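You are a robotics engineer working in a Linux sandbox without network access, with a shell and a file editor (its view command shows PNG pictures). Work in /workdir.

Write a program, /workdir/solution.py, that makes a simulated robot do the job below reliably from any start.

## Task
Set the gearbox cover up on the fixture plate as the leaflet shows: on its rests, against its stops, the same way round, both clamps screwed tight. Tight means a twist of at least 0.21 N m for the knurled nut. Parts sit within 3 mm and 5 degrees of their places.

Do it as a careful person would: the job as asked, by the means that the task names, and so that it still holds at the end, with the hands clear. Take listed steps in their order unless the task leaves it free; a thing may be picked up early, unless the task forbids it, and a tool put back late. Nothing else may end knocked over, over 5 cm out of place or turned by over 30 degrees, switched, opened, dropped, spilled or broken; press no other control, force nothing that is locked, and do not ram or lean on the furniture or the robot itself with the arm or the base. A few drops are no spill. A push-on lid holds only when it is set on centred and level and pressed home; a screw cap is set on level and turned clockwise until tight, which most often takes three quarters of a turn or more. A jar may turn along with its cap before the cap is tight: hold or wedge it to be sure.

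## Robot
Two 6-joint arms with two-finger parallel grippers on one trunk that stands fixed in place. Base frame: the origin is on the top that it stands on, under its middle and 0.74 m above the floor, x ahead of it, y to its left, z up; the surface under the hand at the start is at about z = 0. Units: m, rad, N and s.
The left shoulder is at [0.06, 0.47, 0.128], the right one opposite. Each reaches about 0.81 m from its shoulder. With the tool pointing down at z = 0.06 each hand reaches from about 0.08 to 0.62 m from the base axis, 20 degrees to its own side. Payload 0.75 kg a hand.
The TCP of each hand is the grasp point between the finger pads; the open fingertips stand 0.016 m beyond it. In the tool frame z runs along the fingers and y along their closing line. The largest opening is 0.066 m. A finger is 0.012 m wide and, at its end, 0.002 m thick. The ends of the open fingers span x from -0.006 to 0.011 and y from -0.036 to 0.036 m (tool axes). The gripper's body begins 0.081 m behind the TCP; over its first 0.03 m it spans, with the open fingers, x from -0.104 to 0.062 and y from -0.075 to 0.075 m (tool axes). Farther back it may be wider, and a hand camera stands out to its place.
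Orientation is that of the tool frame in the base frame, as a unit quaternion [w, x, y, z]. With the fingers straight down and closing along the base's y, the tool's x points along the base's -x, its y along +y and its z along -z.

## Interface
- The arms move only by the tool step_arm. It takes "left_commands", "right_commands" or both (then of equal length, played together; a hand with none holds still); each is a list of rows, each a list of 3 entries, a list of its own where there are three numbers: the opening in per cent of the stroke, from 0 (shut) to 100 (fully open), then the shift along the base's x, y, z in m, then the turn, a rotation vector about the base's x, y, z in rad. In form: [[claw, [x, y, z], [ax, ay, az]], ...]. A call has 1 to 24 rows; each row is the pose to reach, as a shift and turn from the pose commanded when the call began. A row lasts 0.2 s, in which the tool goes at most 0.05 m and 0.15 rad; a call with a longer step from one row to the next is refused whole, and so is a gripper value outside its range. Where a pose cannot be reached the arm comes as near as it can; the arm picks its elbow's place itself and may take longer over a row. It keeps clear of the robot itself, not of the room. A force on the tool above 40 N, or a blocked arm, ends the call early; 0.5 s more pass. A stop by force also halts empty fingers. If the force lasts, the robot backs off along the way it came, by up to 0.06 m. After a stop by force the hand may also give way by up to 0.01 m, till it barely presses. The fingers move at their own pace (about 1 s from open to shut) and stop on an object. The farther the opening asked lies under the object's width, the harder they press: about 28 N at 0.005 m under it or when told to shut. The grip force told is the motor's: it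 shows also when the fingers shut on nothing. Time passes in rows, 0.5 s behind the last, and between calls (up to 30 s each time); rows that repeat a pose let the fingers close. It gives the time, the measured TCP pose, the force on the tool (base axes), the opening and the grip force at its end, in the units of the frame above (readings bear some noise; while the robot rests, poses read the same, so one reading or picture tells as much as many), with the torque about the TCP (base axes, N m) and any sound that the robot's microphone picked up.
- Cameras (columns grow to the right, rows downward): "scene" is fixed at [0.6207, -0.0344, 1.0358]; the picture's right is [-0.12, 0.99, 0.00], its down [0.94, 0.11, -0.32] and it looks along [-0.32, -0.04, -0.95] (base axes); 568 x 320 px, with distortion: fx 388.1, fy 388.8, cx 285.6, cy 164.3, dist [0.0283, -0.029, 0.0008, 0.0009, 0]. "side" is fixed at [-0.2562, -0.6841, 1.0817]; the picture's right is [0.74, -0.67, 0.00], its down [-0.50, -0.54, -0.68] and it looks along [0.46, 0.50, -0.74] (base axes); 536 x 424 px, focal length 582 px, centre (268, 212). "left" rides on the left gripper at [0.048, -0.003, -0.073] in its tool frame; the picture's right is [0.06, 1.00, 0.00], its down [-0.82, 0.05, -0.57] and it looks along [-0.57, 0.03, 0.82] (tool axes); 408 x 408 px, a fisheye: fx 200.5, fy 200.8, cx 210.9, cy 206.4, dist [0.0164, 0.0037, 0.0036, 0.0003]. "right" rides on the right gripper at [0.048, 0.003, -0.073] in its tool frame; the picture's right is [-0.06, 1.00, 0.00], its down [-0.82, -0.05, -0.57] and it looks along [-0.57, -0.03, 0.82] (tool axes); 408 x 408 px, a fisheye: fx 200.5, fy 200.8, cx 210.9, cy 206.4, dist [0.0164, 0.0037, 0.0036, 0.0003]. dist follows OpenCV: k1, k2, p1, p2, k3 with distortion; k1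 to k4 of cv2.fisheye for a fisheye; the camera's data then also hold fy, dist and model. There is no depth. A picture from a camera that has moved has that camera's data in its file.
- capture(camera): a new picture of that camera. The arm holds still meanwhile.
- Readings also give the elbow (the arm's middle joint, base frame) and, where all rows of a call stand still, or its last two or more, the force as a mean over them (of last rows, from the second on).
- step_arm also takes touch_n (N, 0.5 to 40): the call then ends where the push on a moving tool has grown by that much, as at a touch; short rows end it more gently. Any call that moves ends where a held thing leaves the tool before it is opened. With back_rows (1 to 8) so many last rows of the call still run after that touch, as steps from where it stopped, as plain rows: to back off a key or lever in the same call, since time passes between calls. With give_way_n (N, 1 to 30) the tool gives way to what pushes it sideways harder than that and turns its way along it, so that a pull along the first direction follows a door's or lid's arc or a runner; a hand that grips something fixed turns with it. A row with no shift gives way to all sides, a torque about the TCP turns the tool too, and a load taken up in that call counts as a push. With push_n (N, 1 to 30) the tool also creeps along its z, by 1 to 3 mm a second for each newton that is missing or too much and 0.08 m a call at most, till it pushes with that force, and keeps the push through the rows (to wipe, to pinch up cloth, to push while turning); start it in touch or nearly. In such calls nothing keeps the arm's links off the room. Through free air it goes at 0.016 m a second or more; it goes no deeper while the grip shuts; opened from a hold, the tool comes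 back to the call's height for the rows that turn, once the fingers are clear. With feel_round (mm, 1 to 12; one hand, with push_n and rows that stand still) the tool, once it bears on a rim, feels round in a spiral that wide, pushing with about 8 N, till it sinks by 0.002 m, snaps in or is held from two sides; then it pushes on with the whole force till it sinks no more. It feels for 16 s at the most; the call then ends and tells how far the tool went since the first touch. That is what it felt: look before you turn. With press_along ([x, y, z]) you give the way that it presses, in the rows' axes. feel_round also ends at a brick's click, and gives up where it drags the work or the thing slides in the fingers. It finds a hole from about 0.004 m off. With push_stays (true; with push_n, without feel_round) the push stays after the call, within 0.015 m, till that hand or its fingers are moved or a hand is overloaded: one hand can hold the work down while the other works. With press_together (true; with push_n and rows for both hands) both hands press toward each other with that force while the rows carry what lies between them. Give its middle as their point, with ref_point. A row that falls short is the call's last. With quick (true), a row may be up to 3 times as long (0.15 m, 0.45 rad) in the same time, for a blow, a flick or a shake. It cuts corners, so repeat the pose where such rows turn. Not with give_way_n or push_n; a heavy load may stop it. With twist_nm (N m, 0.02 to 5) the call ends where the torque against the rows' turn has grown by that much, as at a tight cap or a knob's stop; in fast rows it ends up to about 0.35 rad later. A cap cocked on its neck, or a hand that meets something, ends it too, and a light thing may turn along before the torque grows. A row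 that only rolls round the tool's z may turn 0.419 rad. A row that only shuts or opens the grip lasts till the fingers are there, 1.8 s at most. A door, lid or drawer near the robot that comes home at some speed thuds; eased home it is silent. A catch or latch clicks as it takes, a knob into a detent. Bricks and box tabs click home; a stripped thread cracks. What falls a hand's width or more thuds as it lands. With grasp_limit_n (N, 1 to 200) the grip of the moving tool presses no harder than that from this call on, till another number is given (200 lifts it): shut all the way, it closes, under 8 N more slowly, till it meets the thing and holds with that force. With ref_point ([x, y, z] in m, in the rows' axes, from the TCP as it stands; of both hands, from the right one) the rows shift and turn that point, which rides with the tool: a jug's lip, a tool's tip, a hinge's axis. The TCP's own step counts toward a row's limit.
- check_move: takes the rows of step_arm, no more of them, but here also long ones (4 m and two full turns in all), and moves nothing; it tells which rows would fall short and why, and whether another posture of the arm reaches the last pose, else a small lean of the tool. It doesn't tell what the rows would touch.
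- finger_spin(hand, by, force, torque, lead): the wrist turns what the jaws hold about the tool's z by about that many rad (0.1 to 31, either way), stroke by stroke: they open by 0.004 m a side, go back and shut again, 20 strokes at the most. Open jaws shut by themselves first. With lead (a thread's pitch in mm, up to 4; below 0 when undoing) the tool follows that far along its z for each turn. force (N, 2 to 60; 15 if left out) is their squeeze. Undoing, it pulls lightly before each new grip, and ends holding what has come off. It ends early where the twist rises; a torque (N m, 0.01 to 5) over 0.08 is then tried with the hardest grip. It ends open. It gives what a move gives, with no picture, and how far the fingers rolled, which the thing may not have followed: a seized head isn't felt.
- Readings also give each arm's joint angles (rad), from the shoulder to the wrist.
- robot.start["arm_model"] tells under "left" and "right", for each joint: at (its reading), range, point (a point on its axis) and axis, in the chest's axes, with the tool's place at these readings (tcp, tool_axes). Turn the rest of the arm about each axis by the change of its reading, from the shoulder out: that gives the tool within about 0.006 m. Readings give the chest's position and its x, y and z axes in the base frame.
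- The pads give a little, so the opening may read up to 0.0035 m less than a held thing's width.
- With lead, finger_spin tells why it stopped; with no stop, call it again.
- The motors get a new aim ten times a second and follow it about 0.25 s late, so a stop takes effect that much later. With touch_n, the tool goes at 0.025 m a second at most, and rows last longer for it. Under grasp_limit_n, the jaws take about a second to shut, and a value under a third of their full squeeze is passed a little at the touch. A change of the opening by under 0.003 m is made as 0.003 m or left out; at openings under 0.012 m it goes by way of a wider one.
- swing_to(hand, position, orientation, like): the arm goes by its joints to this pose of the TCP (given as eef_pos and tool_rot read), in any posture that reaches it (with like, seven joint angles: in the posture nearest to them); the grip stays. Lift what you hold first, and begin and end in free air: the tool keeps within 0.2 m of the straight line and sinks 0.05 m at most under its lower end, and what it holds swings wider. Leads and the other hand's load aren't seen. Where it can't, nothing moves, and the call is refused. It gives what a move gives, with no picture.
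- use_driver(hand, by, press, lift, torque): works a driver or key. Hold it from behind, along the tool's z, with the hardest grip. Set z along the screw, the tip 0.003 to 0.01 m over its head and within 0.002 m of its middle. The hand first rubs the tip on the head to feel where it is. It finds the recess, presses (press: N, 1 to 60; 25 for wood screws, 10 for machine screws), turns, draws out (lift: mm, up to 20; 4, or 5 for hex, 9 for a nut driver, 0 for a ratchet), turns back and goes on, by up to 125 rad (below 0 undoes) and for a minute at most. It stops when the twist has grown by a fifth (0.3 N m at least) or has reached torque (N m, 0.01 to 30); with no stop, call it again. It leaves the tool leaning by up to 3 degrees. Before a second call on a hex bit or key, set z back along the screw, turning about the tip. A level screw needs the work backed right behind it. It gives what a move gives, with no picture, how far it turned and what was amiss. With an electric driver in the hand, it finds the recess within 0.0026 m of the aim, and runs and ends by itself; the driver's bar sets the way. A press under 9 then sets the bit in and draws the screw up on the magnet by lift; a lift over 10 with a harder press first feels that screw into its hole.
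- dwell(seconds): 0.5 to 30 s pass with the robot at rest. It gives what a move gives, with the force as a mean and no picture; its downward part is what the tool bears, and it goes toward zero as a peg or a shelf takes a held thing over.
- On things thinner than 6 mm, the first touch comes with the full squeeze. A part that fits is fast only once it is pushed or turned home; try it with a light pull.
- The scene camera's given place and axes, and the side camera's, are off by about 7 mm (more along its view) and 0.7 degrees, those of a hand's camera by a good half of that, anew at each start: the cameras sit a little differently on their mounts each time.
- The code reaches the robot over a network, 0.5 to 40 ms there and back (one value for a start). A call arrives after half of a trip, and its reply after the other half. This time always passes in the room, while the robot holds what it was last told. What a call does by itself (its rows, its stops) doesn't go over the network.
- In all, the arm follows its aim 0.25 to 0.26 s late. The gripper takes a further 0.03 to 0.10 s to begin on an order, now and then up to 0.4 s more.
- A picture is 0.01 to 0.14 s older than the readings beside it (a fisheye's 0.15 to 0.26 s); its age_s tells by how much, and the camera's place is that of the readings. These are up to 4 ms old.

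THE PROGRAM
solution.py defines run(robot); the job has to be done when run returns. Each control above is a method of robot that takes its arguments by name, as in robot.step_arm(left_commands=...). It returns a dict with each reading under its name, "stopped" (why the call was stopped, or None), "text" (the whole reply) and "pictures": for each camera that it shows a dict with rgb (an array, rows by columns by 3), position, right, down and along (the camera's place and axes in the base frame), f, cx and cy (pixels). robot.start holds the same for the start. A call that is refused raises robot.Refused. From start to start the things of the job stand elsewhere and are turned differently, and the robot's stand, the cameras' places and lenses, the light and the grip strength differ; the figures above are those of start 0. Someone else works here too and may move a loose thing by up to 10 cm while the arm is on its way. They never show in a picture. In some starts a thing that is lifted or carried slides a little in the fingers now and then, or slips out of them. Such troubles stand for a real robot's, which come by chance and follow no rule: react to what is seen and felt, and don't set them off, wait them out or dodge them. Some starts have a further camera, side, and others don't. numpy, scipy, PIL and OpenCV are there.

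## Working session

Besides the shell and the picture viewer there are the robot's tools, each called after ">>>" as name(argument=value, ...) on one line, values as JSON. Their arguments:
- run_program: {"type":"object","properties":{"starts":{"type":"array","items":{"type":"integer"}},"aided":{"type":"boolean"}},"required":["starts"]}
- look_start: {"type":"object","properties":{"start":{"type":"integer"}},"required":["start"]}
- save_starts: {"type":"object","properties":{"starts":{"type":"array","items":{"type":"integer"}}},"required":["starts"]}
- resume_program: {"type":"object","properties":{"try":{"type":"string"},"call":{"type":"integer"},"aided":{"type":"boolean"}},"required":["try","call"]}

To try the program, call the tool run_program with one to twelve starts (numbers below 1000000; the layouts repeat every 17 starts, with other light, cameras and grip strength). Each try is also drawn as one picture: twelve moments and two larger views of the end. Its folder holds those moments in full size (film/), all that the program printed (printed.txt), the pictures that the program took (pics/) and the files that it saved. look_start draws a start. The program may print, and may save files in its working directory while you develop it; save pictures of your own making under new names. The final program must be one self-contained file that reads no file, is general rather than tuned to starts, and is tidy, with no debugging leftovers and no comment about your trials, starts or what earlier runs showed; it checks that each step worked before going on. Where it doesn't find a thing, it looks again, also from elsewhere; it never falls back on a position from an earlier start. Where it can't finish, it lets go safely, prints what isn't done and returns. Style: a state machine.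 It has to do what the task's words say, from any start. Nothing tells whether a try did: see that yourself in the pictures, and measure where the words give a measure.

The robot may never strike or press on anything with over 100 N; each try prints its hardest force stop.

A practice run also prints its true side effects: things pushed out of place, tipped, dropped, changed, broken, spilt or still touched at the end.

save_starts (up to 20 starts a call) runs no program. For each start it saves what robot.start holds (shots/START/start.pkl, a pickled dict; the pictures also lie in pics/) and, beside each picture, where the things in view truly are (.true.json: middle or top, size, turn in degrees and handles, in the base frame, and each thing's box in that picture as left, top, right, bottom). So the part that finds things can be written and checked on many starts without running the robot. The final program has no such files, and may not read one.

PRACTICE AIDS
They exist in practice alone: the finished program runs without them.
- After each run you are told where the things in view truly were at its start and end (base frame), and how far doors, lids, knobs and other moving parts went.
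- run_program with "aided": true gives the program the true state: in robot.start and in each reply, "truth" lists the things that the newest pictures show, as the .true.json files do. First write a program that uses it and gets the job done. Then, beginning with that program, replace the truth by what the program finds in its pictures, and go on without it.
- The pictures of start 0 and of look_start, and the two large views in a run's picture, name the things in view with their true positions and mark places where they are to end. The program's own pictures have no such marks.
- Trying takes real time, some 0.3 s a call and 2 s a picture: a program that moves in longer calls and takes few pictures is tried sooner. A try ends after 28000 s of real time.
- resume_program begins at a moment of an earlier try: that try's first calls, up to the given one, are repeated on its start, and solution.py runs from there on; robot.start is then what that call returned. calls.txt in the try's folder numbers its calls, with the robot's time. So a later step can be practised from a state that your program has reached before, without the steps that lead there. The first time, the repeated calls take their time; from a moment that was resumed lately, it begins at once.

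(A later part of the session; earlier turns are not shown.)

```bash
cd /workdir && cat src/h_plan.py
```

```text
# ----------------------------------------------------------------------------------------------
# Planning: which hand takes a part how, and by which way the part gets to its site
# ----------------------------------------------------------------------------------------------

STEEPEST_TILT = 48 * DEG   # of a hand that works near the table
HANDOVER_COST, STAGING_COST, LAYING_COST = 2.5, 2.0, 12.0
TILT_COST = 12   # per square radian, of a hand that fits a part: pressing bends a tilted wrist
MEETING_PLACES = [np.array([0.3, 0.0, height]) for height in (0.13, 0.17, 0.21, 0.25)]
PINCH = np.array([1.5, 0, 11]) * MM   # about where the pads press, in the tool frame
BACK_OFF = shift(0, 0, -70 * MM)   # from a meeting of the hands, in the tool frame


@dataclass(eq=False)
class Grasp:
    pose: np.ndarray   # of the tool, in the part's frame
    width: float
    cost: float = 0.0

    @property
    def slant(self):
        return angle_between(self.pose[:3, 2], -EZ)


def pinches(point, width, depth, pitches, yaws=(0,), roll=0, off_centre=1.5, cost=0.0):
    """Grasps on a point of a part, which the fingertips pass by a depth (millimetres and degrees)."""
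    contact = np.array([off_centre * MM, 0, FINGER[0, 0] - depth * MM])
    return [Grasp(shift(np.array(point) * MM) @ lowered(yaw * DEG, pitch * DEG, roll * DEG) @ shift(-contact),
                  width * MM, cost) for yaw in yaws for pitch in pitches]


FROM_ABOVE = (0, 8, -8, 16, -16, 30, -30)
FROM_THE_SIDE = (60, -60, 90, -90, 120, -120, 180)
BY_THE_PEG = (pinches((0, 0, -9), 6, 4.5, (105, -105, 120, -120))
              + pinches((0, 0, -6.5), 6, 4, (180, 160, -160, 145, -145)))
GRASPS = {
    REST: pinches((0, 0, 10), 16, 6, FROM_ABOVE) + BY_THE_PEG + pinches((0, 0, 8), 16, 4.5, FROM_THE_SIDE),
    STOP: pinches((0, 0, 19), 19, 8, FROM_ABOVE) + BY_THE_PEG + pinches((0, 0, 16), 19, 5, FROM_THE_SIDE),
    COVER: pinches((2, 0, 11), 55, 7, FROM_ABOVE, (0, 180)),
    CLAMP: (pinches((0, -3, 38), 18, 7, (0, 15, -15, 30, -30), (90, 270))
            + pinches((0, -13, 38), 18, 7, (0, 15, -15), (90, 270), cost=1.5)
            + pinches((0, 21, 38), 18, 5, (-90, -110), (90,)) + pinches((0, 21, 38), 18, 5, (90, 110), (270,))
            + pinches((0, 20, 38), 8, 6, (0,), (70, 90, 110, 250, 270, 290), roll=90)
            + pinches((0, -25, 8), 18, 5, (180, 160, -160), (90, 270))),
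    NUT: (pinches((0, 0, 10), 28, 5, FROM_ABOVE + (45, -45), off_centre=0)
          + pinches((0, 0, 10), 28, 4.5, (90, -90, 105, -105, 150, -150, 180))),
}
HEEL_GRASPS = pinches((0, -23, 38), 18, 7, (0,), (90, 270))   # on a clamp that is under its nut


@dataclass
class Stance:
    """A hand at a part."""
    arm: Arm
    grasp: Grasp
    tool: np.ndarray
    opening: float   # of the fingers before they shut, or after they let go
    cost: float


@dataclass
class Way:
    """One trip of a part. Where the two stances belong to different arms, it is handed over.
    With no target, it is only laid down where it is easier to get at."""
    take: Stance
    put: Stance
    target: Thing
    cost: float


def spins(kind, step):
    """The turns about its z that leave a part as it is."""
    return [turn(EZ * angle * DEG) for angle in range(0, 360, step if kind.round else 360)]


@cache
def pairings(kind, give, take):
    """Poses of a taking hand, in the frame of a giving one, in which the hands keep clear of each other."""
    def fingers(grasp):
        return np.vstack([finger_points(grasp.width + room * MM) for room in (0, 7, 14)])

    tips, whole = cKDTree(fingers(give)), cKDTree(np.vstack([fingers(give), BODY_POINTS]))
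    poses = [inv(give.pose) @ spin @ take.pose for spin in spins(kind, 90)]
    return [pose for pose in poses if angle_between(pose[:3, 2], EZ) > 70 * DEG
            and tips.query(carried(pose, fingers(take)))[0].min() > 3.5 * MM
            and whole.query(carried(pose, BODY_POINTS))[0].min() > 20 * MM]


class Planner:
    """Finds the cheapest way for one part, in the world as it is now."""

    def __init__(self, world, part):
        self.world, self.part, self.kind = world, part, part.kind
        self.solids = world.obstacles(without=[part])
        self.stance = cache(self.best_stance)

    def best_stance(self, place, arm, grasp):
        """The easiest way for an arm to have a grasp on the part at a place, if there is one."""
        pose = along_axis(place.pose[:3, 2], place.pose[:3, 3]) if self.kind.round else place.pose
        options = []
        for spin in spins(self.kind, 15):
            tool = pose @ spin @ grasp.pose
            tilt, twisted = angle_between(tool[:3, 2], -EZ), abs(tool[2, 1])
            if tilt < STEEPEST_TILT and (twisted < 0.1 or not self.kind.round):
                effort = grasp.cost + arm.strain(tool) + 0.5 * arm.strain(shift(EZ * 40 * MM) @ tool)
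                options.append((effort + 1.5 * tilt ** 2 + 0.02 * arm.inverse(tool)[5] ** 2, tool))
        best = None
        for effort, tool in sorted(options, key=lambda option: option[0]):
            if effort > (best.cost if best else 4.0):
                break
            for room, penalty in ((14 * MM, 0.0), (8 * MM, 0.8)):
                opening = min(STROKE, grasp.width + room)
                tips = np.vstack([finger_points(opening), finger_points(grasp.width)])
                clear = min(hand_gap(self.solids, shift(EZ * height * MM) @ tool, tips) for height in (4, 14, 28))
                cost = effort + penalty + (max(0.0, 6.5 * MM - clear) / (2 * MM)) ** 2
                if (clear > 1.5 * MM and (best is None or cost < best.cost)
                        and hand_gap(self.solids, tool, tips) > 0.5 * MM):
                    best = Stance(arm, grasp, tool, opening, cost)
        return best

    def stances(self, place):
        found = (self.stance(place, arm, grasp) for arm in self.world.arms for grasp in GRASPS[self.kind])
        return [stance for stance in found if stance]

    def best_way(self, takes, target, final, handing=True):
        """The cheapest trip to a target that begins with one of some stances, if there is one."""
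        ways = []
        for take in takes:
            puts = [self.stance(target, take.arm, take.grasp)]
            if handing and take.grasp.slant > 70 * DEG:
                puts += [put for put in self.stances(target)
                         if put.arm is not take.arm and pairings(self.kind, take.grasp, put.grasp)]
            for put in puts:
                if put and not (final and self.kind is NUT and put.grasp.slant > 6 * DEG):
                    ways.append(Way(take, put, target, take.cost + put.cost + HANDOVER_COST * (put.arm is not take.arm)
                                    + TILT_COST * put.grasp.slant ** 2 * self.world.on_plate(target)))
        return min(ways, key=lambda way: way.cost, default=None)

    def stages(self):
        """Free places where the part can be put down right side up, those that suit both arms first."""
        world, kind = self.world, self.kind
        if kind in PINS:
            attitude, outline = np.eye(4), kind.skin[kind.skin[:, 2] >= 0]
            poses = [world.plate @ shift(hole(name)) for name in SPARE_HOLES]
        else:
            attitude = resting_pose(kind, turn(TOE_DOWN * (kind is CLAMP)), np.zeros(3), 0.0)
            outline, overhang = carried(attitude, kind.skin) * [1, 1, 0], (15 if kind is COVER else 1) * MM
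            yaws = [0] if kind.round else np.arange(0, 360, 30) * DEG
            poses = [shift(spot) @ turn(EZ * yaw) for spot in world.board_spots() for yaw in yaws]
            poses = [pose for pose in poses if world.board.solids[0].distance(carried(pose, outline)).max() < overhang]
        poses.sort(key=lambda pose: max(norm(pose[:2, 3] - arm.shoulder[:2]) for arm in world.arms))
        free = (pose for pose in poses if gap(self.solids, carried(pose, outline + EZ * 9 * MM)) > 8 * MM)
        return [Thing(kind, pose @ attitude) for pose in itertools.islice(free, 10 if kind.round else 150)]

    def plan(self, takes, site, direct=True):
        """The first trip of the part toward its site: right there, or to a stage for a new grasp."""
        best = self.best_way(takes, site, True) if direct else None
        if best is None or best.cost > STAGING_COST + best.take.cost:
            for stage in self.stages():
                first = self.best_way(takes, stage, False)
                onward = first and self.best_way(self.stances(stage), site, True, handing=False)
                if onward:
                    first.cost += onward.cost + STAGING_COST
                    best = first if best is None or first.cost < best.cost else best
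                    if first.cost < first.take.cost + STAGING_COST + 0.7:
                        break
        ways = [Way(take, None, None, take.cost + LAYING_COST) for take in takes]
        return best or min(ways, key=lambda way: way.cost, default=None)

    def roomy_spot(self, arm, tips):
        """A tool pose that rests the points of a hand and its load on a roomy spot of the board."""
        attitude = arm.pose if angle_between(arm.pose[:3, 2], -EZ) < STEEPEST_TILT else DOWN
        standing = [solid for solid in self.solids if solid.pose[2, 3] > BOARD_TOP]
        options = []
        for spot, yaw in itertools.product(self.world.board_spots(), range(0, 360, 45)):
            pose = turn(EZ * yaw * DEG) @ attitude
            pose[:3, 3] = spot - EZ * (tips @ pose[2, :3]).min()
            if arm.strain(pose) < 1:
                within = -(np.abs(carried(inv(self.world.board.pose), spot)) - BOARD.solids[0].half)[:2].max()
                room = min(hand_gap(standing, pose, tips), within, 30 * MM)
                options.append((arm.strain(pose) + 2 * norm(spot - MEETING_PLACES[0]) - 100 * room, room, pose))
        _, room, pose = min(options, key=lambda option: option[0], default=(0, 0, None))
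        if room < 3 * MM:
            raise Setback(f"there is no room for the {self.kind.name} on the board")
        return pose

    def meeting(self, giver, give, taker, take):
        """The poses of the two hands for a handover."""
        angles = np.arange(-90, 91, 30) * DEG
        turns = [lowered(yaw * DEG, pitch, roll) for yaw in range(0, 360, 30) for pitch in angles for roll in angles]
        options = []
        for place, orientation in itertools.product(MEETING_PLACES, turns):
            here = shift(place) @ orientation
            effort = giver.strain(here) + 5 * place[2]
            for there in (here @ pairing for pairing in pairings(self.kind, give, take) if effort < 3):
                comfort = sum(0.03 * (arm.inverse(pose)[[3, 5]] ** 2).sum()
                              for arm, pose in ((giver, here), (taker, there)))
                options.append((effort + taker.strain(there) + comfort, here, there))
        for effort, here, there in sorted(options, key=lambda option: option[0]):
            if effort < 6 and all(arm.strain(pose @ BACK_OFF) < 1.5 and self.apart(arm, pose)
                                  and hand_gap(self.solids, pose, finger_points(STROKE)) > 20 * MM
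                                  for arm, pose in ((giver, here), (taker, there))):
                return here, there
        raise Setback("the hands find no way to meet")

    @staticmethod
    def apart(arm, pose):
        """Whether an arm's wrist stays on its own side."""
        return arm.side * (pose[1, 3] - pose[1, 2] * HAND_LENGTH) > 0.04
```

```bash
cd /workdir && sed -n 1,330p src/i_job.py
```

```text
# ----------------------------------------------------------------------------------------------
# The job
# ----------------------------------------------------------------------------------------------

REST_HEIGHT, CLAMP_HEIGHT = 16 * MM, 42 * MM
COVER_SEAT = np.array([-1.4, 1.6]) * MM     # the cover's middle on the plate when it touches the stops
COVER_CLEARANCE = np.array([3.0, -3.5]) * MM   # from there to where it is let down
BEARING_TORQUE = 0.14   # tells that a nut has met its clamp
TIGHT_TORQUE = 0.33     # the 0.21 N m asked for, the wrist's own friction and a margin
ROLL = 2.7              # the last joint's swing to either side in a stroke
NUT_OPENING = 39 * MM
# How far a load may be from where it is supposed, along and about: the pads, their closing line, the vertical.
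JUST_TAKEN = np.r_[1.5 * MM, 1.5 * MM, 0.05 * MM, 0.02 * DEG, 0.3 * DEG, 0.3 * DEG]
CARRIED = np.r_[0.25 * MM, 0.25 * MM, 0.6 * MM, 0.02 * DEG, 0.5 * DEG, 0.1 * DEG]
SWUNG = np.r_[0.25 * MM, 0.25 * MM, 1.5 * MM, 0.02 * DEG, 5 * DEG, 0.1 * DEG]
MOST_FAILURES = 5   # to put one load somewhere
MOST_STROKES = 18
MOST_SETBACKS = 30


class State(Enum):
    CALIBRATE = auto()
    SURVEY = auto()
    CHOOSE = auto()
    INSPECT = auto()
    PICK = auto()
    CARRY = auto()
    HAND_OVER = auto()
    PUT = auto()
    LAY_DOWN = auto()
    TIGHTEN = auto()
    STRAIGHTEN = auto()
    CHECK = auto()
    RECOVER = auto()
    FINISH = auto()
    DONE = auto()


@dataclass(eq=False)
class Site(Thing):
    """A place of the leaflet, and the part that is fitted there."""
    name: str = ""
    part: Thing = None
    done: bool = False

    def holds(self, part):
        """Whether a part is here; a nut may still be anywhere on the thread."""
        height = np.clip(part.pose[2, 3] - self.pose[2, 3], 0, THREAD_LENGTH * (self.kind is NUT))
        return self.matches(Thing(part.kind, shift(-EZ * height) @ part.pose))


@dataclass
class Load:
    """A part in a hand."""
    arm: Arm
    kind: Kind
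    grasp: Grasp
    width: float = 0.0   # of the fingers when its place in them was last measured
    failures: int = 0

    @property
    def held(self):
        return abs(self.arm.width - self.grasp.width + 1.5 * MM) < 3.5 * MM

    @property
    def part(self):
        return Thing(self.kind, self.arm.pose @ inv(self.grasp.pose))


def leaflet_sites(plate):
    """The sites in the order in which the leaflet fills them."""
    def at_holes(kind, names, height=0.0):
        return [Site(kind, plate @ shift(hole(name) + height * EZ), name=f"{kind.name} at {name}") for name in names]

    return (at_holes(REST, REST_HOLES) + at_holes(STOP, STOP_HOLES)
            + [Site(COVER, plate @ shift(*COVER_SEAT, REST_HEIGHT), name="cover")]
            + at_holes(CLAMP, STUD_HOLES) + at_holes(NUT, STUD_HOLES, CLAMP_HEIGHT))


def centred(part, tool):
    """A part as shutting fingers leave it: midway between them and square to them."""
    local = inv(tool) @ part.pose @ shift(part.kind.middle)
    if part.kind.round:
        swing = np.cross(local[:3, 2], unit(local[:3, 2] * [1, 0, 1]))
    else:
        across = local[:3, np.argmax(np.abs(local[1, :3]))]
        swing = np.cross(across * np.sign(across[1]), EY)
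    return tool @ displaced(local, np.r_[0, -local[1, 3] * (abs(local[1, 3]) < 6 * MM), 0, swing]) @ shift(-part.kind.middle)


class Job:
    """The state machine. Each state is the method of that name, which returns the next state."""

    def __init__(self, robot):
        self.link = Link(robot)
        self.arms = [Arm(self.link, "left"), Arm(self.link, "right")]
        self.world = World(self.arms)
        self.site = self.part = self.way = self.load = None
        self.surveys = self.misses = self.setbacks = 0
        self.lost = False   # whether the part that is needed has been sought in vain
        self.state = State.CALIBRATE

    def run(self):
        while self.state is not State.DONE:
            self.step()

    def step(self):
        try:
            self.state = getattr(self, self.state.name.lower())()
        except Setback as setback:
            print(f"{self.state.name}: {setback}")
            self.setbacks += 1
            self.state = State.DONE if self.state is State.FINISH else State.RECOVER
        if self.setbacks >= MOST_SETBACKS and self.state is not State.DONE:
            self.state = State.FINISH

    # Moving and looking

    def tips(self, arm):
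        """The points of an arm's fingers and of its load, in the tool frame."""
        if self.load is None or self.load.arm is not arm:
            return finger_points(arm.opening)
        load = self.load
        return np.vstack([finger_points(load.grasp.width), carried(inv(load.grasp.pose), load.kind.skin)])

    def path_to(self, arm, goal):
        sag = self.load.kind.sag if self.load and self.load.arm is arm else 0.0
        return route(arm, goal, self.world.obstacles(arm), self.tips(arm), 15 * MM + sag)

    def travel(self, arm, goal):
        arm.go(self.path_to(arm, goal))

    def look_from(self, arm, poses):
        """A list with the view from the first of some poses that the arm gets to, if there is one."""
        for path in filter(None, (self.path_to(arm, pose) for pose in poses)):
            arm.go(path)
            return [arm.look()]
        return []

    def park(self, arm):
        goal = shift(0.24, arm.side * 0.36, 0.2) @ lowered(-arm.side * 0.5)
        if norm(arm.pose[:3, 3] - goal[:3, 3]) > 0.03:
            self.travel(arm, goal)

    def take_turn(self, arm):
        """Get the other arm out of this one's way."""
        self.park(self.arms[self.arms[0] is arm])

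    def vantages(self, arm, point, distance):
        """Tool poses for a look at a point, with the cost of each."""
        solids, found = self.world.obstacles(arm), []
        for yaw, pitch in itertools.product(np.arange(-180, 180, 20) * DEG, (0, -15 * DEG, 15 * DEG)):
            pose = vantage(arm, lowered(yaw, pitch), point, distance)
            if arm.strain(pose) < 1.2 and hand_gap(solids, pose, finger_points(STROKE)) > 12 * MM:
                found.append((arm.strain(pose) + abs(pitch), pose))
        return found

    def look_round(self, arm, point, count):
        """Close views of a point from several sides."""
        arm.opening = STROKE
        for distance in (0.14, 0.17, 0.21, 0.26):
            found = self.vantages(arm, point, distance)
            if len(found) >= 4:
                break
        found.sort(key=lambda entry: entry[0] + 0.3 * norm(difference(arm.pose, entry[1])[3:]))
        chosen = spread(found, lambda one, other: min(1.4, norm(one[1][:3, 0] - other[1][:3, 0])) - one[0], count)
        return [view for _, pose in chosen for view in self.look_from(arm, [pose])] or [arm.look()]

    def measure_load(self):
        """Check that the load is still held, and find how it sits in the fingers. Returns the view.

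        One view hardly tells a shift along the pads from a slide downward. Fingers that have shut
        farther since the last look speak for the first, all else for the second.
        """
        load = self.load
        if not load.held:
            raise Setback(f"the {load.kind.name} is no longer in the fingers")
        view, part = load.arm.look(), load.part
        across = unit(view.tool[:3, 1] * [1, 1, 0])
        axes = np.column_stack([np.cross(across, EZ), across, EZ])
        pinch = carried(view.tool, PINCH)
        if abs(load.arm.width - load.width) > 0.5 * MM:
            guesses = [(shift(axes[:, 0] * slide * MM), JUST_TAKEN) for slide in (0, 2.5, -2.5, 5, -5)]
        else:
            guesses = [(shift(-EZ * slide * MM), CARRIED) for slide in (0, 3, 6, 9)]
        if load.width and load.kind not in PINS:
            guesses += [(shift(pinch) @ turn(across * swing * DEG) @ shift(-pinch), SWUNG)
                        for swing in sorted(range(-80, 81, 10), key=abs)]
        seen, load.width = None, load.arm.width
        for change, freedom in guesses:
            fit = refined(Thing(load.kind, change @ part.pose), [view], freedom, axes)
            seen = fit if seen is None or fit.score > seen.score + 0.12 else seen
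        if seen.score > LEAST_SCORE:
            load.grasp = Grasp(inv(seen.pose) @ view.tool, load.grasp.width)
        elif not load.kind.round:   # the small round parts may be hidden by the fingers
            raise Setback(f"the {load.kind.name} does not show in the fingers")
        return view

    def lift(self, arm, height):
        arm.move(shift(EZ * height) @ arm.pose, 6 * MM)

    def shut_on(self, arm, part, grasp, tool):
        """Bring open fingers round a part and shut them. Returns the load."""
        arm.settle(tool, 0.8 * MM, 6 * MM)
        arm.grip(0.0)
        load = Load(arm, part.kind, Grasp(inv(centred(part, arm.pose)) @ arm.pose, grasp.width))
        if not load.held:
            arm.grip(min(STROKE, max(arm.width, grasp.width) + 10 * MM))
            raise Setback(f"the fingers missed the {part.kind.name}")
        return load

    # States

    def calibrate(self):
        world, sightings = self.world, []
        for arm in self.arms:
            arm.relax()
            arm.adjust(np.zeros(len(BUILD_ERRORS)))
        world.plate = self.first_sight()
        for arm in self.arms[::-1]:
            self.take_turn(arm)
            tints = []
            for pose in calibration_poses(arm, world):
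                self.travel(arm, pose)
                view = arm.look()
                seen = find_plate(view, world.plate)
                if seen:
                    sightings.append((arm, view, seen.pose))
                    tints.append(sample(view.tint, view.project(carried(seen.pose, seen.holes + 9 * MM * EX))))
            if len(tints) < 6:
                raise Setback(f"the {arm.name} camera saw the plate too seldom")
            arm.cast += np.median(np.vstack(tints), axis=0)
        world.plate, misfits = calibrate(self.arms, sightings, world.plate)
        if np.median(misfits) > 3:
            raise Setback("the views of the plate do not agree")
        world.sites = leaflet_sites(world.plate)
        return State.SURVEY

    def first_sight(self):
        """The plate's rough pose, from the first view that shows it."""
        arm = self.arms[1]
        for point in (None, (0.33, -0.07), (0.3, -0.2), (0.4, -0.1), (0.28, 0.05)):
            found = self.vantages(arm, np.array([*point, PLATE_TOP]), 0.3) if point else []
            if found:
                self.take_turn(arm)
                self.travel(arm, min(found, key=lambda entry: entry[0] + abs(arm.inverse(entry[1])[5]))[1])
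            seen = find_plate(arm.look())
            if seen:
                return levelled(seen.pose, PLATE_TOP)
        raise Setback("the plate was not found")

    def survey(self):
        for arm in self.arms:
            self.park(arm)
            arm.grip(STROKE)
        poses, views = survey_poses(self.world, self.lost, self.surveys), []
        for arm in self.arms:
            self.take_turn(arm)
            while poses[arm]:
                poses[arm].sort(key=lambda pose: -norm((arm.inverse(pose) - arm.joints) * LEVER ** 0.5))
                views += self.look_from(arm, [poses[arm].pop()])
        self.surveys += 1
        if self.world.board is None or self.world.shoved:
            self.world.find_furniture(views)
        self.world.update(views, WHOLE_TABLE if self.lost else WORK_AREA)
        return State.CHOOSE

    def choose(self):
        """Choose the next site of the leaflet, and the part that gets there most easily."""
        self.site = self.world.next_site
        if self.site is None:
            return State.FINISH
        if self.site.part:
            return State.TIGHTEN
        options = []
        for part in self.world.loose:
            if part.kind is self.site.kind:
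                planner = Planner(self.world, part)
                way = planner.plan(planner.stances(part), self.site)
                merit = 6 * self.world.credit(part) + 5 * part.confirmed + 8 * self.world.on_plate(part)
                options.append(((way.cost if way else 50) - merit, part, way))
        if not options:
            self.lost = True
            raise Setback(f"no {self.site.kind.name} is in sight")
        _, self.part, self.way = min(options, key=lambda option: option[0])
        return State.PICK if self.part.confirmed and self.way else State.INSPECT

    def inspect(self):
        """Look at the chosen part and at its neighbours from close by."""
        world, part = self.world, self.part
        nearest = min(self.arms, key=lambda arm: norm(arm.shoulder - part.middle))
        arm = self.way.take.arm if self.way else nearest
        self.take_turn(arm)
        views = self.look_round(arm, part.middle, 3)
        world.loose.remove(part)
        seen = world.identify(part.kind, part.middle, views)
        if seen and seen.score > SURE_SCORE:
            world.loose.append(seen)
        else:
            world.doubts[part] = 0.12
        x, y, z = part.middle
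        world.update(views, ((x - 0.12, x + 0.12), (y - 0.12, y + 0.12), (0, max(WORK_AREA[2][1], z + 0.01))))
        near = [other for other in world.loose if other.kind is part.kind and other.overlaps(part)]
        if not near or near[0].score < SURE_SCORE:
            world.loose = [other for other in world.loose if other not in near]
            self.misses, self.lost = self.misses + 1, True
            if self.misses % 3 == 0:
                raise Setback(f"the {part.kind.name} is not where it seemed to be")
            return State.CHOOSE
        self.misses, self.lost = 0, False
        self.part, planner = near[0], Planner(world, near[0])
        self.part.confirmed = True
        for site in world.sites:
            if not site.part and site.holds(self.part):
                return self.accept(self.part, site)
        self.way = planner.plan(planner.stances(self.part), self.site)
        if self.way is None:
            raise Setback(f"no hand can take the {part.kind.name} as it lies")
        return State.PICK

    def pick(self):
        part, take = self.part, self.way.take
        arm, solids = take.arm, self.world.obstacles()
        self.take_turn(arm)
        hovers = [shift(EZ * height * MM) @ take.tool for height in (30, 40, 50, 65, 80)]
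        arm.opening = STROKE
        self.travel(arm, next((pose for pose in hovers if hand_gap(solids, pose, finger_points(STROKE)) > 8 * MM),
                              hovers[-1]))
        part.confirmed = False
        seen = refined(part, [arm.look()], NEARBY)
```

```bash
cd /workdir && sed -n 331,630p src/i_job.py
```

```text
        if seen.score < 0.6 * SURE_SCORE or norm(seen.middle - part.middle) > 3 * MM:
            return State.INSPECT
        arm.opening = take.opening
        tool = shift(seen.middle - part.middle) @ take.tool if part.kind.round else seen.pose @ take.grasp.pose
        arm.grip(take.opening)
        arm.settle(shift(EZ * 22 * MM) @ tool, 1.2 * MM)
        self.world.doubts[seen] = 0.06
        self.load = self.shut_on(arm, seen, take.grasp, tool)
        del self.world.doubts[seen]
        self.world.loose.remove(part)
        self.measure_load()
        self.lift(arm, 26 * MM + part.kind.sag)
        return State.CARRY

    def carry(self):
        """With a part in the hand: plan the rest of its way."""
        load = self.load
        take = Stance(load.arm, load.grasp, load.arm.pose, 0.0, 0.0)
        self.way = Planner(self.world, load.part).plan([take], self.site, direct=load.failures < 2)
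        if self.way.target is None or load.failures >= MOST_FAILURES:
            return State.LAY_DOWN
        return State.PUT if self.way.put.arm is load.arm else State.HAND_OVER

    def hand_over(self):
        load, giver, taker, grasp = self.load, self.load.arm, self.way.put.arm, self.way.put.grasp
        here, there = Planner(self.world, load.part).meeting(giver, load.grasp, taker, grasp)
        taker.opening = STROKE
        self.travel(taker, there @ BACK_OFF)
        self.travel(giver, here)
        self.measure_load()
        relative = min((spin @ grasp.pose for spin in spins(load.kind, 1)),
                       key=lambda pose: norm(difference(load.part.pose @ pose, there)[3:]))
        taker.settle(load.part.pose @ relative @ shift(0, 0, -28 * MM), 1.2 * MM)
        seen = refined(load.part, [taker.look(), giver.look()], NEARBY)
        if not load.held:
            raise Setback(f"the {load.kind.name} is no longer in the fingers")
        taker.grip(grasp.width + 12 * MM)
        self.load = self.shut_on(taker, seen, grasp, seen.pose @ relative)
        giver.grip(load.grasp.width + 10 * MM)
        self.measure_load()
        giver.move(giver.pose @ BACK_OFF, 8 * MM)
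        self.park(giver)
        return State.CARRY

    def put(self):
        world, load, target = self.world, self.load, self.way.target
        arm, kind, fitting = load.arm, load.kind, target is self.site
        entry = kind.entry if world.on_plate(target) else 0.0
        place = self.way.put.tool @ inv(self.way.put.grasp.pose)
        if fitting and kind is COVER:
            place = place @ shift(*COVER_CLEARANCE, 0)
        self.take_turn(arm)
        hover = shift(EZ * (entry + 18 * MM)) @ place @ load.grasp.pose
        self.travel(arm, hover)
        arm.settle(hover, 2.5 * MM)
        view, plate = self.measure_load(), world.plate
        if entry:
            world.track_plate(view)
            place = world.plate @ inv(plate) @ place
        seat = place @ load.grasp.pose
        arm.settle(shift(EZ * (entry + 5 * MM)) @ seat)
        if entry:
            seat = self.thread_in(arm, seat, entry)
        height = THREAD_LENGTH if fitting and kind is NUT else 0.0
        if self.lower(arm, seat, height - 5 * MM) > height + 5 * MM:
            raise Setback(f"the {kind.name} does not go down to its seat")
        if fitting and kind is COVER:
            self.push_home(arm, target.pose @ load.grasp.pose)
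        elif fitting and kind not in PINS:
            self.measure_load()
            if load.part.tilt > 12 * DEG:
                raise Setback(f"the {kind.name} has tipped over on the stud")
        self.part = Thing(kind, shift(EZ * height) @ target.pose if fitting else place)
        world.loose.append(self.part)
        self.let_go(self.way.put.opening)
        return State.CHECK

    def thread_in(self, arm, seat, entry):
        """Lower the load past its entry, feeling round if it bears on the rim. Returns the seat as found."""
        kind = self.load.kind
        if self.lower(arm, seat, entry - 13 * MM) > entry - 5 * MM and kind is not COVER:
            arm.feel_round()
        offset = difference(seat, arm.pose)[:3]
        if offset[2] > entry - 4 * MM:
            raise Setback(f"the {kind.name} does not find its way in")
        return shift(offset * [1, 1, 0] * (kind is not COVER)) @ seat

    def lower(self, arm, seat, height):
        """Aim at a height over a seat; returns the height that the hand gets to."""
        stopped = arm.follow(arm.line(arm.pose, shift(EZ * height) @ seat, 2 * MM) or [], learn=False)
        if stopped or not self.load.held:
            raise Setback(f"putting the {self.load.kind.name} down was cut short: {stopped or 'it slipped'}")
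        return arm.pose[2, 3] - seat[2, 3]

    def push_home(self, arm, seat):
        """Slide the cover against the two long-side stops, then against the end stop, then press it to all three."""
        beyond = -3 * MM * np.sign(COVER_CLEARANCE)
        for offset in ((COVER_CLEARANCE[0], beyond[1]), beyond, 2 * beyond):
            self.lower(arm, shift(self.world.plate[:3, :2] @ offset) @ seat, -1 * MM)

    def let_go(self, opening):
        arm = self.load.arm
        arm.relax()
        arm.grip(opening)
        self.load = None
        self.lift(arm, 30 * MM)

    def lay_down(self):
        """Lay the load on the board, from where it can be taken anew."""
        load, arm = self.load, self.load.arm
        self.setbacks += 1
        self.take_turn(arm)
        pose = Planner(self.world, load.part).roomy_spot(arm, self.tips(arm))
        self.travel(arm, shift(EZ * 20 * MM) @ pose)
        self.lower(arm, pose, -2 * MM)
        self.world.loose.append(Thing(load.kind, load.part.pose, SURE_SCORE))
        self.let_go(min(STROKE, load.grasp.width + 12 * MM))
        return State.CHOOSE

    def check(self):
        """See whether the part stands where it was put."""
        world, arm, part = self.world, self.way.put.arm, self.part
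        if hand_gap(world.obstacles(), arm.pose, finger_points(STROKE)) > 4 * MM:
            arm.grip(STROKE)
        view = arm.look()
        world.track_plate(view)
        seen = sought(part, [view])
        if not self.in_place(seen, part):
            seen = sought(part, self.look_round(arm, part.middle, 2))
            if not self.in_place(seen, part):
                raise Setback(f"the {seen.kind.name} is not where it was put")
        part.pose, part.score, part.confirmed = seen.pose, seen.score, True
        return self.accept(part, self.site) if self.way.target is self.site else State.CHOOSE

    def accept(self, part, site):
        self.world.loose.remove(part)
        site.part, site.done = part, part.kind is not NUT
        return State.CHOOSE

    @staticmethod
    def in_place(seen, target):
        return seen.score > LEAST_SCORE and seen.matches(target)

    def nut_stance(self, arm, roll, height):
        """A hand's pose over the chosen stud, with its last joint at an angle and its tips over the clamp."""
        joints = arm.inverse(shift(carried(self.site.pose, EZ * (FINGER[0, 0] + height))) @ DOWN)
        return arm.forward(np.r_[joints[:5], roll])

    def reach_nut(self, roll):
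        """Bring the nearer hand over the chosen stud. Returns the arm."""
        arm = min(self.arms, key=lambda arm: norm(arm.shoulder - self.site.middle))
        self.take_turn(arm)
        arm.opening = NUT_OPENING
        self.travel(arm, self.nut_stance(arm, roll, 32 * MM))
        self.world.track_plate(arm.look())
        arm.settle(self.nut_stance(arm, roll, 29 * MM), 1.5 * MM)
        return arm

    def shut_on_nut(self, arm, roll, height):
        arm.settle(self.nut_stance(arm, roll, height), 0.7 * MM)
        arm.grip(0.0)
        if not Load(arm, NUT, GRASPS[NUT][0]).held:
            raise Setback("the fingers missed the nut on the stud")

    def tighten(self):
        """Run a nut down in long strokes. Once it bears, draw it up till the wrist feels enough twist."""
        world, site = self.world, self.site
        arm, nut, torque = self.reach_nut(-ROLL), site.part, 0.0
        world.loose.append(nut)
        site.part = None
        for _ in range(MOST_STROKES):
            bearing = torque >= BEARING_TORQUE
            self.shut_on_nut(arm, -ROLL, (7 if bearing else 8.5) * MM)
            torque = self.draw_up(arm) if bearing else self.run_down(arm)
            arm.grip(NUT_OPENING)
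            if torque >= TIGHT_TORQUE:
                break
            self.lift(arm, 7 * MM)
            arm.roll(-ROLL, 0.4)
        else:
            raise Setback("the nut does not get tight")
        self.lift(arm, 35 * MM)
        views = self.look_round(arm, site.middle, 2)
        world.track_plate(views[-1])
        seen = refined(Thing(NUT, site.pose), views, SETTLED * 3)
        if not self.in_place(seen, site):
            raise Setback("the nut has not run down onto its clamp")
        nut.pose = seen.pose
        self.accept(nut, site)
        seat = self.clamp_site
        turned = [Thing(CLAMP, seat.pose @ turn(EZ * angle * DEG)) for angle in range(-40, 41, 5)]
        clamp = max((refined(guess, views, SETTLED) for guess in turned), key=lambda fit: fit.score)
        site.done = self.in_place(clamp, seat)
        return State.CHOOSE if site.done else State.STRAIGHTEN

    @property
    def clamp_site(self):
        """The site of the clamp under the chosen nut."""
        return min((site for site in self.world.sites if site.kind is CLAMP),
                   key=lambda site: norm(site.middle - self.site.middle))

    def straighten(self):
        """Slacken the nut of a clamp that has turned, and square the clamp by shutting the fingers on its heel."""
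        self.setbacks += 4
        arm = self.reach_nut(ROLL)
        self.shut_on_nut(arm, ROLL, 7 * MM)
        arm.roll(0.0, 0.1)
        arm.grip(NUT_OPENING)
        self.lift(arm, 35 * MM)
        tool = min((self.clamp_site.pose @ grasp.pose for grasp in HEEL_GRASPS), key=arm.strain)
        arm.opening = 50 * MM
        self.travel(arm, shift(EZ * 40 * MM) @ tool)
        arm.settle(shift(EZ * 25 * MM) @ tool, 1.2 * MM)
        arm.settle(tool, 0.7 * MM)
        for opening in (0.0, 32 * MM):
            arm.grip(opening)
        self.lift(arm, 35 * MM)
        return State.TIGHTEN

    @staticmethod
    def run_down(arm):
        """A long stroke on a nut, which ends where the nut begins to bear. Returns the twist met."""
        if arm.roll(ROLL, 0.23, twist_nm=BEARING_TORQUE):
            arm.relax()
            return BEARING_TORQUE
        return 0.0

    @staticmethod
    def draw_up(arm):
        """Turn a nut on in small steps, till it is tight or the fingers slide. Returns the twist reached.

        This does without a stop on torque, after which the wrist would swing back and undo the nut.
        """
        readings, torque = [0.0], 0.0
        for angle in np.arange(0.08 - ROLL, 2 - ROLL, 0.08):
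            arm.roll(angle, 0.04)
            readings.append(arm.reading("moment")[2])
            torque = max(torque, np.mean(readings[-2:]))
            if torque >= TIGHT_TORQUE or readings[-1] < torque - 0.15 or arm.width < 23.5 * MM:
                break
        return torque

    def recover(self):
        """Get the hands clear. Go on with a part that is still held; else look at everything again."""
        for arm in self.arms:
            self.withdraw(arm)
        if not self.world.sites:
            return State.CALIBRATE
        self.find_plate_again()
        if self.load is None:
            return State.SURVEY
        self.load.failures += 1
        return State.CARRY

    def withdraw(self, arm):
        """Open a hand that has no load and back it off the other one; raise a hand that is near the table."""
        if self.load and not self.load.held:
            self.load = None
        if not (self.load and self.load.arm is arm):
            if arm.opening == 0:
                arm.relax()
                arm.grip(min(STROKE, max(arm.width, 20 * MM) + 12 * MM))
            if norm(self.arms[0].pose[:3, 3] - self.arms[1].pose[:3, 3]) < 0.08:
                arm.move(arm.pose @ BACK_OFF, 8 * MM)
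        if hand_gap(self.world.obstacles(), arm.pose, self.tips(arm)) < 15 * MM:
            arm.relax()
            arm.go(arm.line(arm.pose, raised(arm, arm.pose, arm.pose[2, 3] + 30 * MM), 6 * MM))

    def find_plate_again(self):
        free = [arm for arm in self.arms if not (self.load and self.load.arm is arm)]
        arm = min(free, key=lambda arm: norm(arm.shoulder - self.world.plate[:3, 3]))
        self.take_turn(arm)
        arm.opening = STROKE
        for _, pose in sorted(self.vantages(arm, self.world.plate[:3, 3], 0.22), key=lambda entry: entry[0])[:9:3]:
            for view in self.look_from(arm, [pose]):
                seen = find_plate(view, self.world.plate)
                if seen:
                    self.world.move_plate(seen.pose)
                    return

    def finish(self):
        for name in [site.name for site in self.world.sites if not site.done] if self.world.sites else ["anything"]:
            print(f"Not done: {name}")
        for arm in self.arms:
            self.withdraw(arm)
        if self.load:
            self.lay_down()
        for arm in self.arms:
            self.park(arm)
        return State.DONE


def run(robot):
    Job(robot).run()
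```

```bash
cd /workdir && ls -la runs/027_start43 | head -30; cat runs/027_start43/printed.txt | head; tail -5 runs/027_start43/log.txt; tail -3 runs/027_start43/calls.txt; cat dev/base.py | head -80; cat dev/j.py | head -120
```

```text
total 12008
drwxr-xr-x  4 agent agent     4096 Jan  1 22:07 .
drwxr-xr-x 80 agent agent     4096 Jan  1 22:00 ..
-rw-r--r--  1 agent agent     1782 Jan  1  1970 calls.txt
-rw-r--r--  1 agent agent     2782 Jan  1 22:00 cp_0000_CALIBRATE.pkl
-rw-r--r--  1 agent agent     5954 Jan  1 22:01 cp_0050_SURVEY.pkl
drwxr-xr-x  2 agent agent     4096 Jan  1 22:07 film
-rw-r--r--  1 agent agent  1647777 Jan  1  1970 film.png
-rw-r--r--  1 agent agent      123 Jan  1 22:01 log.txt
drwxr-xr-x  2 agent agent     4096 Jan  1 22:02 pics
-rw-r--r--  1 agent agent        0 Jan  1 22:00 printed.txt
-rw-r--r--  1 agent agent    55370 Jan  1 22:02 replies.txt
-rw-r--r--  1 agent agent   110778 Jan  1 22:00 solution.py
-rw-r--r--  1 agent agent 10425826 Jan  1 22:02 views.pkl
#0 CALIBRATE 4s cpu t=106 [1.3, -2.5, 0.0, 0.0, 0.0, 0.5]
    #52+1 grip left 66 -> 66.1 
    #53+1 grip right 66 -> 66.1 
92 191.7 s capture
93 194.7 s step_arm
94 194.7 s capture
# ---- development aids ----
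import pickle, time, sys, os, glob, types
np.set_printoptions(precision=2,suppress=True,linewidth=170)
NAMES={'rest button':REST,'stop post':STOP,'cast gearbox cover':COVER,'heel clamp':CLAMP,'knurled nut':NUT}
CENTRES={REST:(0,0,3),STOP:(0,0,11),COVER:(0,0,13),CLAMP:(0,-2,21),NUT:(0,0,7.5)}
LOG=[]; TRUTH=[]; TAG=['']; CALLS=[0]
def mmd(d): return np.round(np.asarray(d)*([1e3]*3+[1/DEG]*3),1).tolist()
def mm(d): return np.round(np.asarray(d)*1e3,1).tolist()
class Counted:
    def __init__(s,robot): s._r=robot; s.start=robot.start; s.Refused=robot.Refused
    def __getattr__(s,n):
        f=getattr(s._r,n)
        def g(**k):
            CALLS[0]+=1; r=f(**k)
            with open('replies.txt','a') as o: o.write('#%d %s %s\n   %s\n'%(CALLS[0],n,{a:(b if 'commands' not in a else '%d rows claw %.0f to %s'%(len(b),b[-1][0],mmd(np.r_[b[-1][1],b[-1][2]]))) for a,b in k.items()},'' if n=='capture' else r['text'].replace('\n',' | ')))
            return r
        return g
def _look(self):
    r=self.link.robot.capture(camera=self.name); p=r['pictures'][self.name]; v=View(p,self)
    v.truth=r.get('truth') or []; v.index=len(LOG); TRUTH[:]=v.truth
    e=dict(pic={k:x for k,x in p.items() if k!='rgb'},png=cv2.imencode('.png',p['rgb'])[1].tobytes(),arm=self.name,width=self.width,offset=self.offset.copy(),foot=self.foot.copy(),mount=self.mount.copy(),nominal=self.nominal_mount,truth=v.truth,tag=TAG[0],cast=self.cast.copy(),call=CALLS[0],joints=v.joints,opening=self.opening)
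    LOG.append(CALLS[0])
    with open('views.pkl','ab') as f: pickle.dump(e,f)
    return v
Arm.look=_look
def true_part(t,frame=np.eye(4)):
    k=NAMES[t['name']]
    return Thing(k,frame@shift(t['centre'])@turn(EZ*t['yaw']*DEG)@turn(EX*t['tilt']*DEG)@shift(-np.array(CENTRES[k])*MM))
def centre(th): return carried(th.pose,np.array(CENTRES[th.kind])*MM)
def true_things(robot):
    out=[]
    for t in robot.start['truth']:
        if not any(t['name']==o['name'] and t['centre']==o['centre'] for o in out): out.append(t)
    return out
def true_plate(T):
    t=[t for t in T if t['name']=='fixture plate'][0]
    return shift(*t['centre'][:2],PLATE_TOP)@turn(EZ*t['yaw']*DEG)
G=globals()
class _P(pickle.Pickler):
    def persistent_id(s,o):
        if isinstance(o,Counted): return ('robot',)
        if isinstance(o,Kind): return ('g',[k for k,v in G.items() if v is o][0])
        if isinstance(o,type) and G.get(o.__name__) is o and o.__module__==Arm.__module__: return ('g',o.__name__)
        if isinstance(o,types.MethodType): return ('m',o.__self__,o.__name__)
    def reducer_override(s,o):
        if isinstance(o,type): return NotImplemented
        if G.get(type(o).__name__) is type(o) and type(o).__module__==Arm.__module__ and not isinstance(o,Exception):
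            d=dict(o.__dict__)
            if isinstance(o,Link): d['readings']=None
            return (object.__new__,(type(o),),d)
        return NotImplemented
def checkpoint(obj,name=''):
    with open('cp_%04d_%s.pkl'%(CALLS[0],name),'wb') as f: _P(f).dump((CALLS[0],obj))
def restore(path,robot):
    class U(pickle.Unpickler):
        def persistent_load(s,p): return robot if p[0]=='robot' else G[p[1]] if p[0]=='g' else getattr(p[1],p[2])
    CALLS[0],obj=U(open(glob.glob('/workdir/runs/'+path)[0],'rb')).load()
    obj.link.readings=robot.start
    if hasattr(obj,'world') and not hasattr(obj.world,'doubts'): obj.world.doubts={}
    return obj
# ---- dev runner ----
RESUME=None; UNTIL=None; VERBOSE=1
def say(*a):
    with open('log.txt','a') as f: print(*a,file=f)
def terr(job,th):
    if not TRUTH or not hasattr(job,'frame'): return ''
    T=[t for t in TRUTH if NAMES.get(t['name']) is th.kind]
    if not T: return '?'
    c=carried(inv(job.frame),centre(th)); t=min(T,key=lambda t:norm(c-t['centre']))
    return 'err%s t%.0f/%d'%(mm(c-t['centre']),th.tilt/DEG,t['tilt'])
def brief(p): return '%s(%d,%d,%d t%.0f s%.2f)'%(p.kind.name,*(p.middle*1e3),p.tilt/DEG,p.score)
def wrap(cls,name,after):
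    f=getattr(cls,name)
    def g(self,*a,**k):
        n=CALLS[0]; r=f(self,*a,**k); m=after(self,r,*a,**k)
        if m is not None: say('    #%d+%d'%(n,CALLS[0]-n),name,m)
        return r
    setattr(cls,name,g)
wrap(Arm,'settle',lambda s,r,p,*a,**k:mmd(difference(s.pose,p)))
wrap(Arm,'grip',lambda s,r,o,**k:'%s %.0f -> %.1f %s'%(s.name,o*1e3,s.width*1e3,r or ''))
wrap(Job,'lower',lambda s,r,arm,seat,h:'aim %.0f at %s F %s'%(h*1e3,mmd(difference(seat,arm.pose)),arm.reading('contact_force')))
_ml=Job.measure_load
def _measure(s,**k):
    g=s.load.grasp.pose; v=_ml(s,**k); m=shift(s.load.kind.middle)
    say('    #%d in hand'%CALLS[0],mm((inv(s.load.grasp.pose)@m)[:3,3]),'change',mmd(difference(inv(g)@m,inv(s.load.grasp.pose)@m)),terr(s,s.load.part)); return v
Job.measure_load=_measure
_ip=Job.in_place
def _inp(seen,target):
    r=_ip(seen,target); say('    #%d in place'%CALLS[0],r,'%.2f'%seen.score,mm(seen.middle-target.middle),'tilt %.1f'%(seen.tilt/DEG),'' if seen.kind.round else 'yaw %.1f'%(difference(target.pose,seen.pose)[5]/DEG)); return r
Job.in_place=staticmethod(_inp)
def run(robot):
    robot=Counted(robot)
    if RESUME:
        job=restore(RESUME,robot); job.state=State[job.state]
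    else: job=Job(robot)
    while job.state is not State.DONE:
        state=job.state; job.state=state.name; checkpoint(job,state.name); job.state=state; TAG[0]=state.name
        if UNTIL and UNTIL(job): break
        n=CALLS[0]; t=time.process_time(); sb=job.setbacks; job.step(); m=''
        if state is State.CALIBRATE and 'truth' in robot.start and robot.start['truth']:
            job.frame=job.world.plate@inv(true_plate(true_things(robot))); m=mmd(untwist(job.frame))
        if state is State.SURVEY: m=' '.join(map(brief,job.world.loose))
        if state in(State.CHOOSE,State.INSPECT,State.CARRY) and job.site and job.part:
            w=job.way; d=lambda st:st.arm.name[0].upper()+'%.0f'%(st.grasp.slant/DEG)
            m='%s <- %s %s'%(job.site.name,brief(job.part),w and w.put and '%s>%s %s %.1f'%(d(w.take),d(w.put),'site' if w.target is job.site else 'stage%s'%mm(w.target.middle),w.cost))+(' '+terr(job,job.part) if state is State.INSPECT else '')
        say('#%d %s%s %.0fs cpu t=%.0f'%(n,state.name,' SETBACK' if job.setbacks>sb else '',time.process_time()-t,job.link.readings['clock']),m)
wrap(Arm,'feel_round',lambda s,r:'')
wrap(Arm,'roll',lambda s,r,a,p,**k:'%.2f %s w%.1f %s'%(s.joints[5],(r or '')[:60],s.width*1e3,mm(s.pose[:3,3])) if k else None)
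_mp=World.move_plate
def _move(s,pose):
    old=s.plate; _mp(s,pose); say('    #%d plate'%CALLS[0],[mmd(difference(old,s.plate))[k] for k in (0,1,5)])
World.move_plate=_move

_du=Job.draw_up
def _draw(arm):
    r=_du(arm); say('    #%d draw_up %.2f q6 %.2f w%.1f grip %.0f'%(CALLS[0],r,arm.joints[5],arm.width*1e3,arm.reading('gripper_force'))); return r
Job.draw_up=staticmethod(_draw)
```

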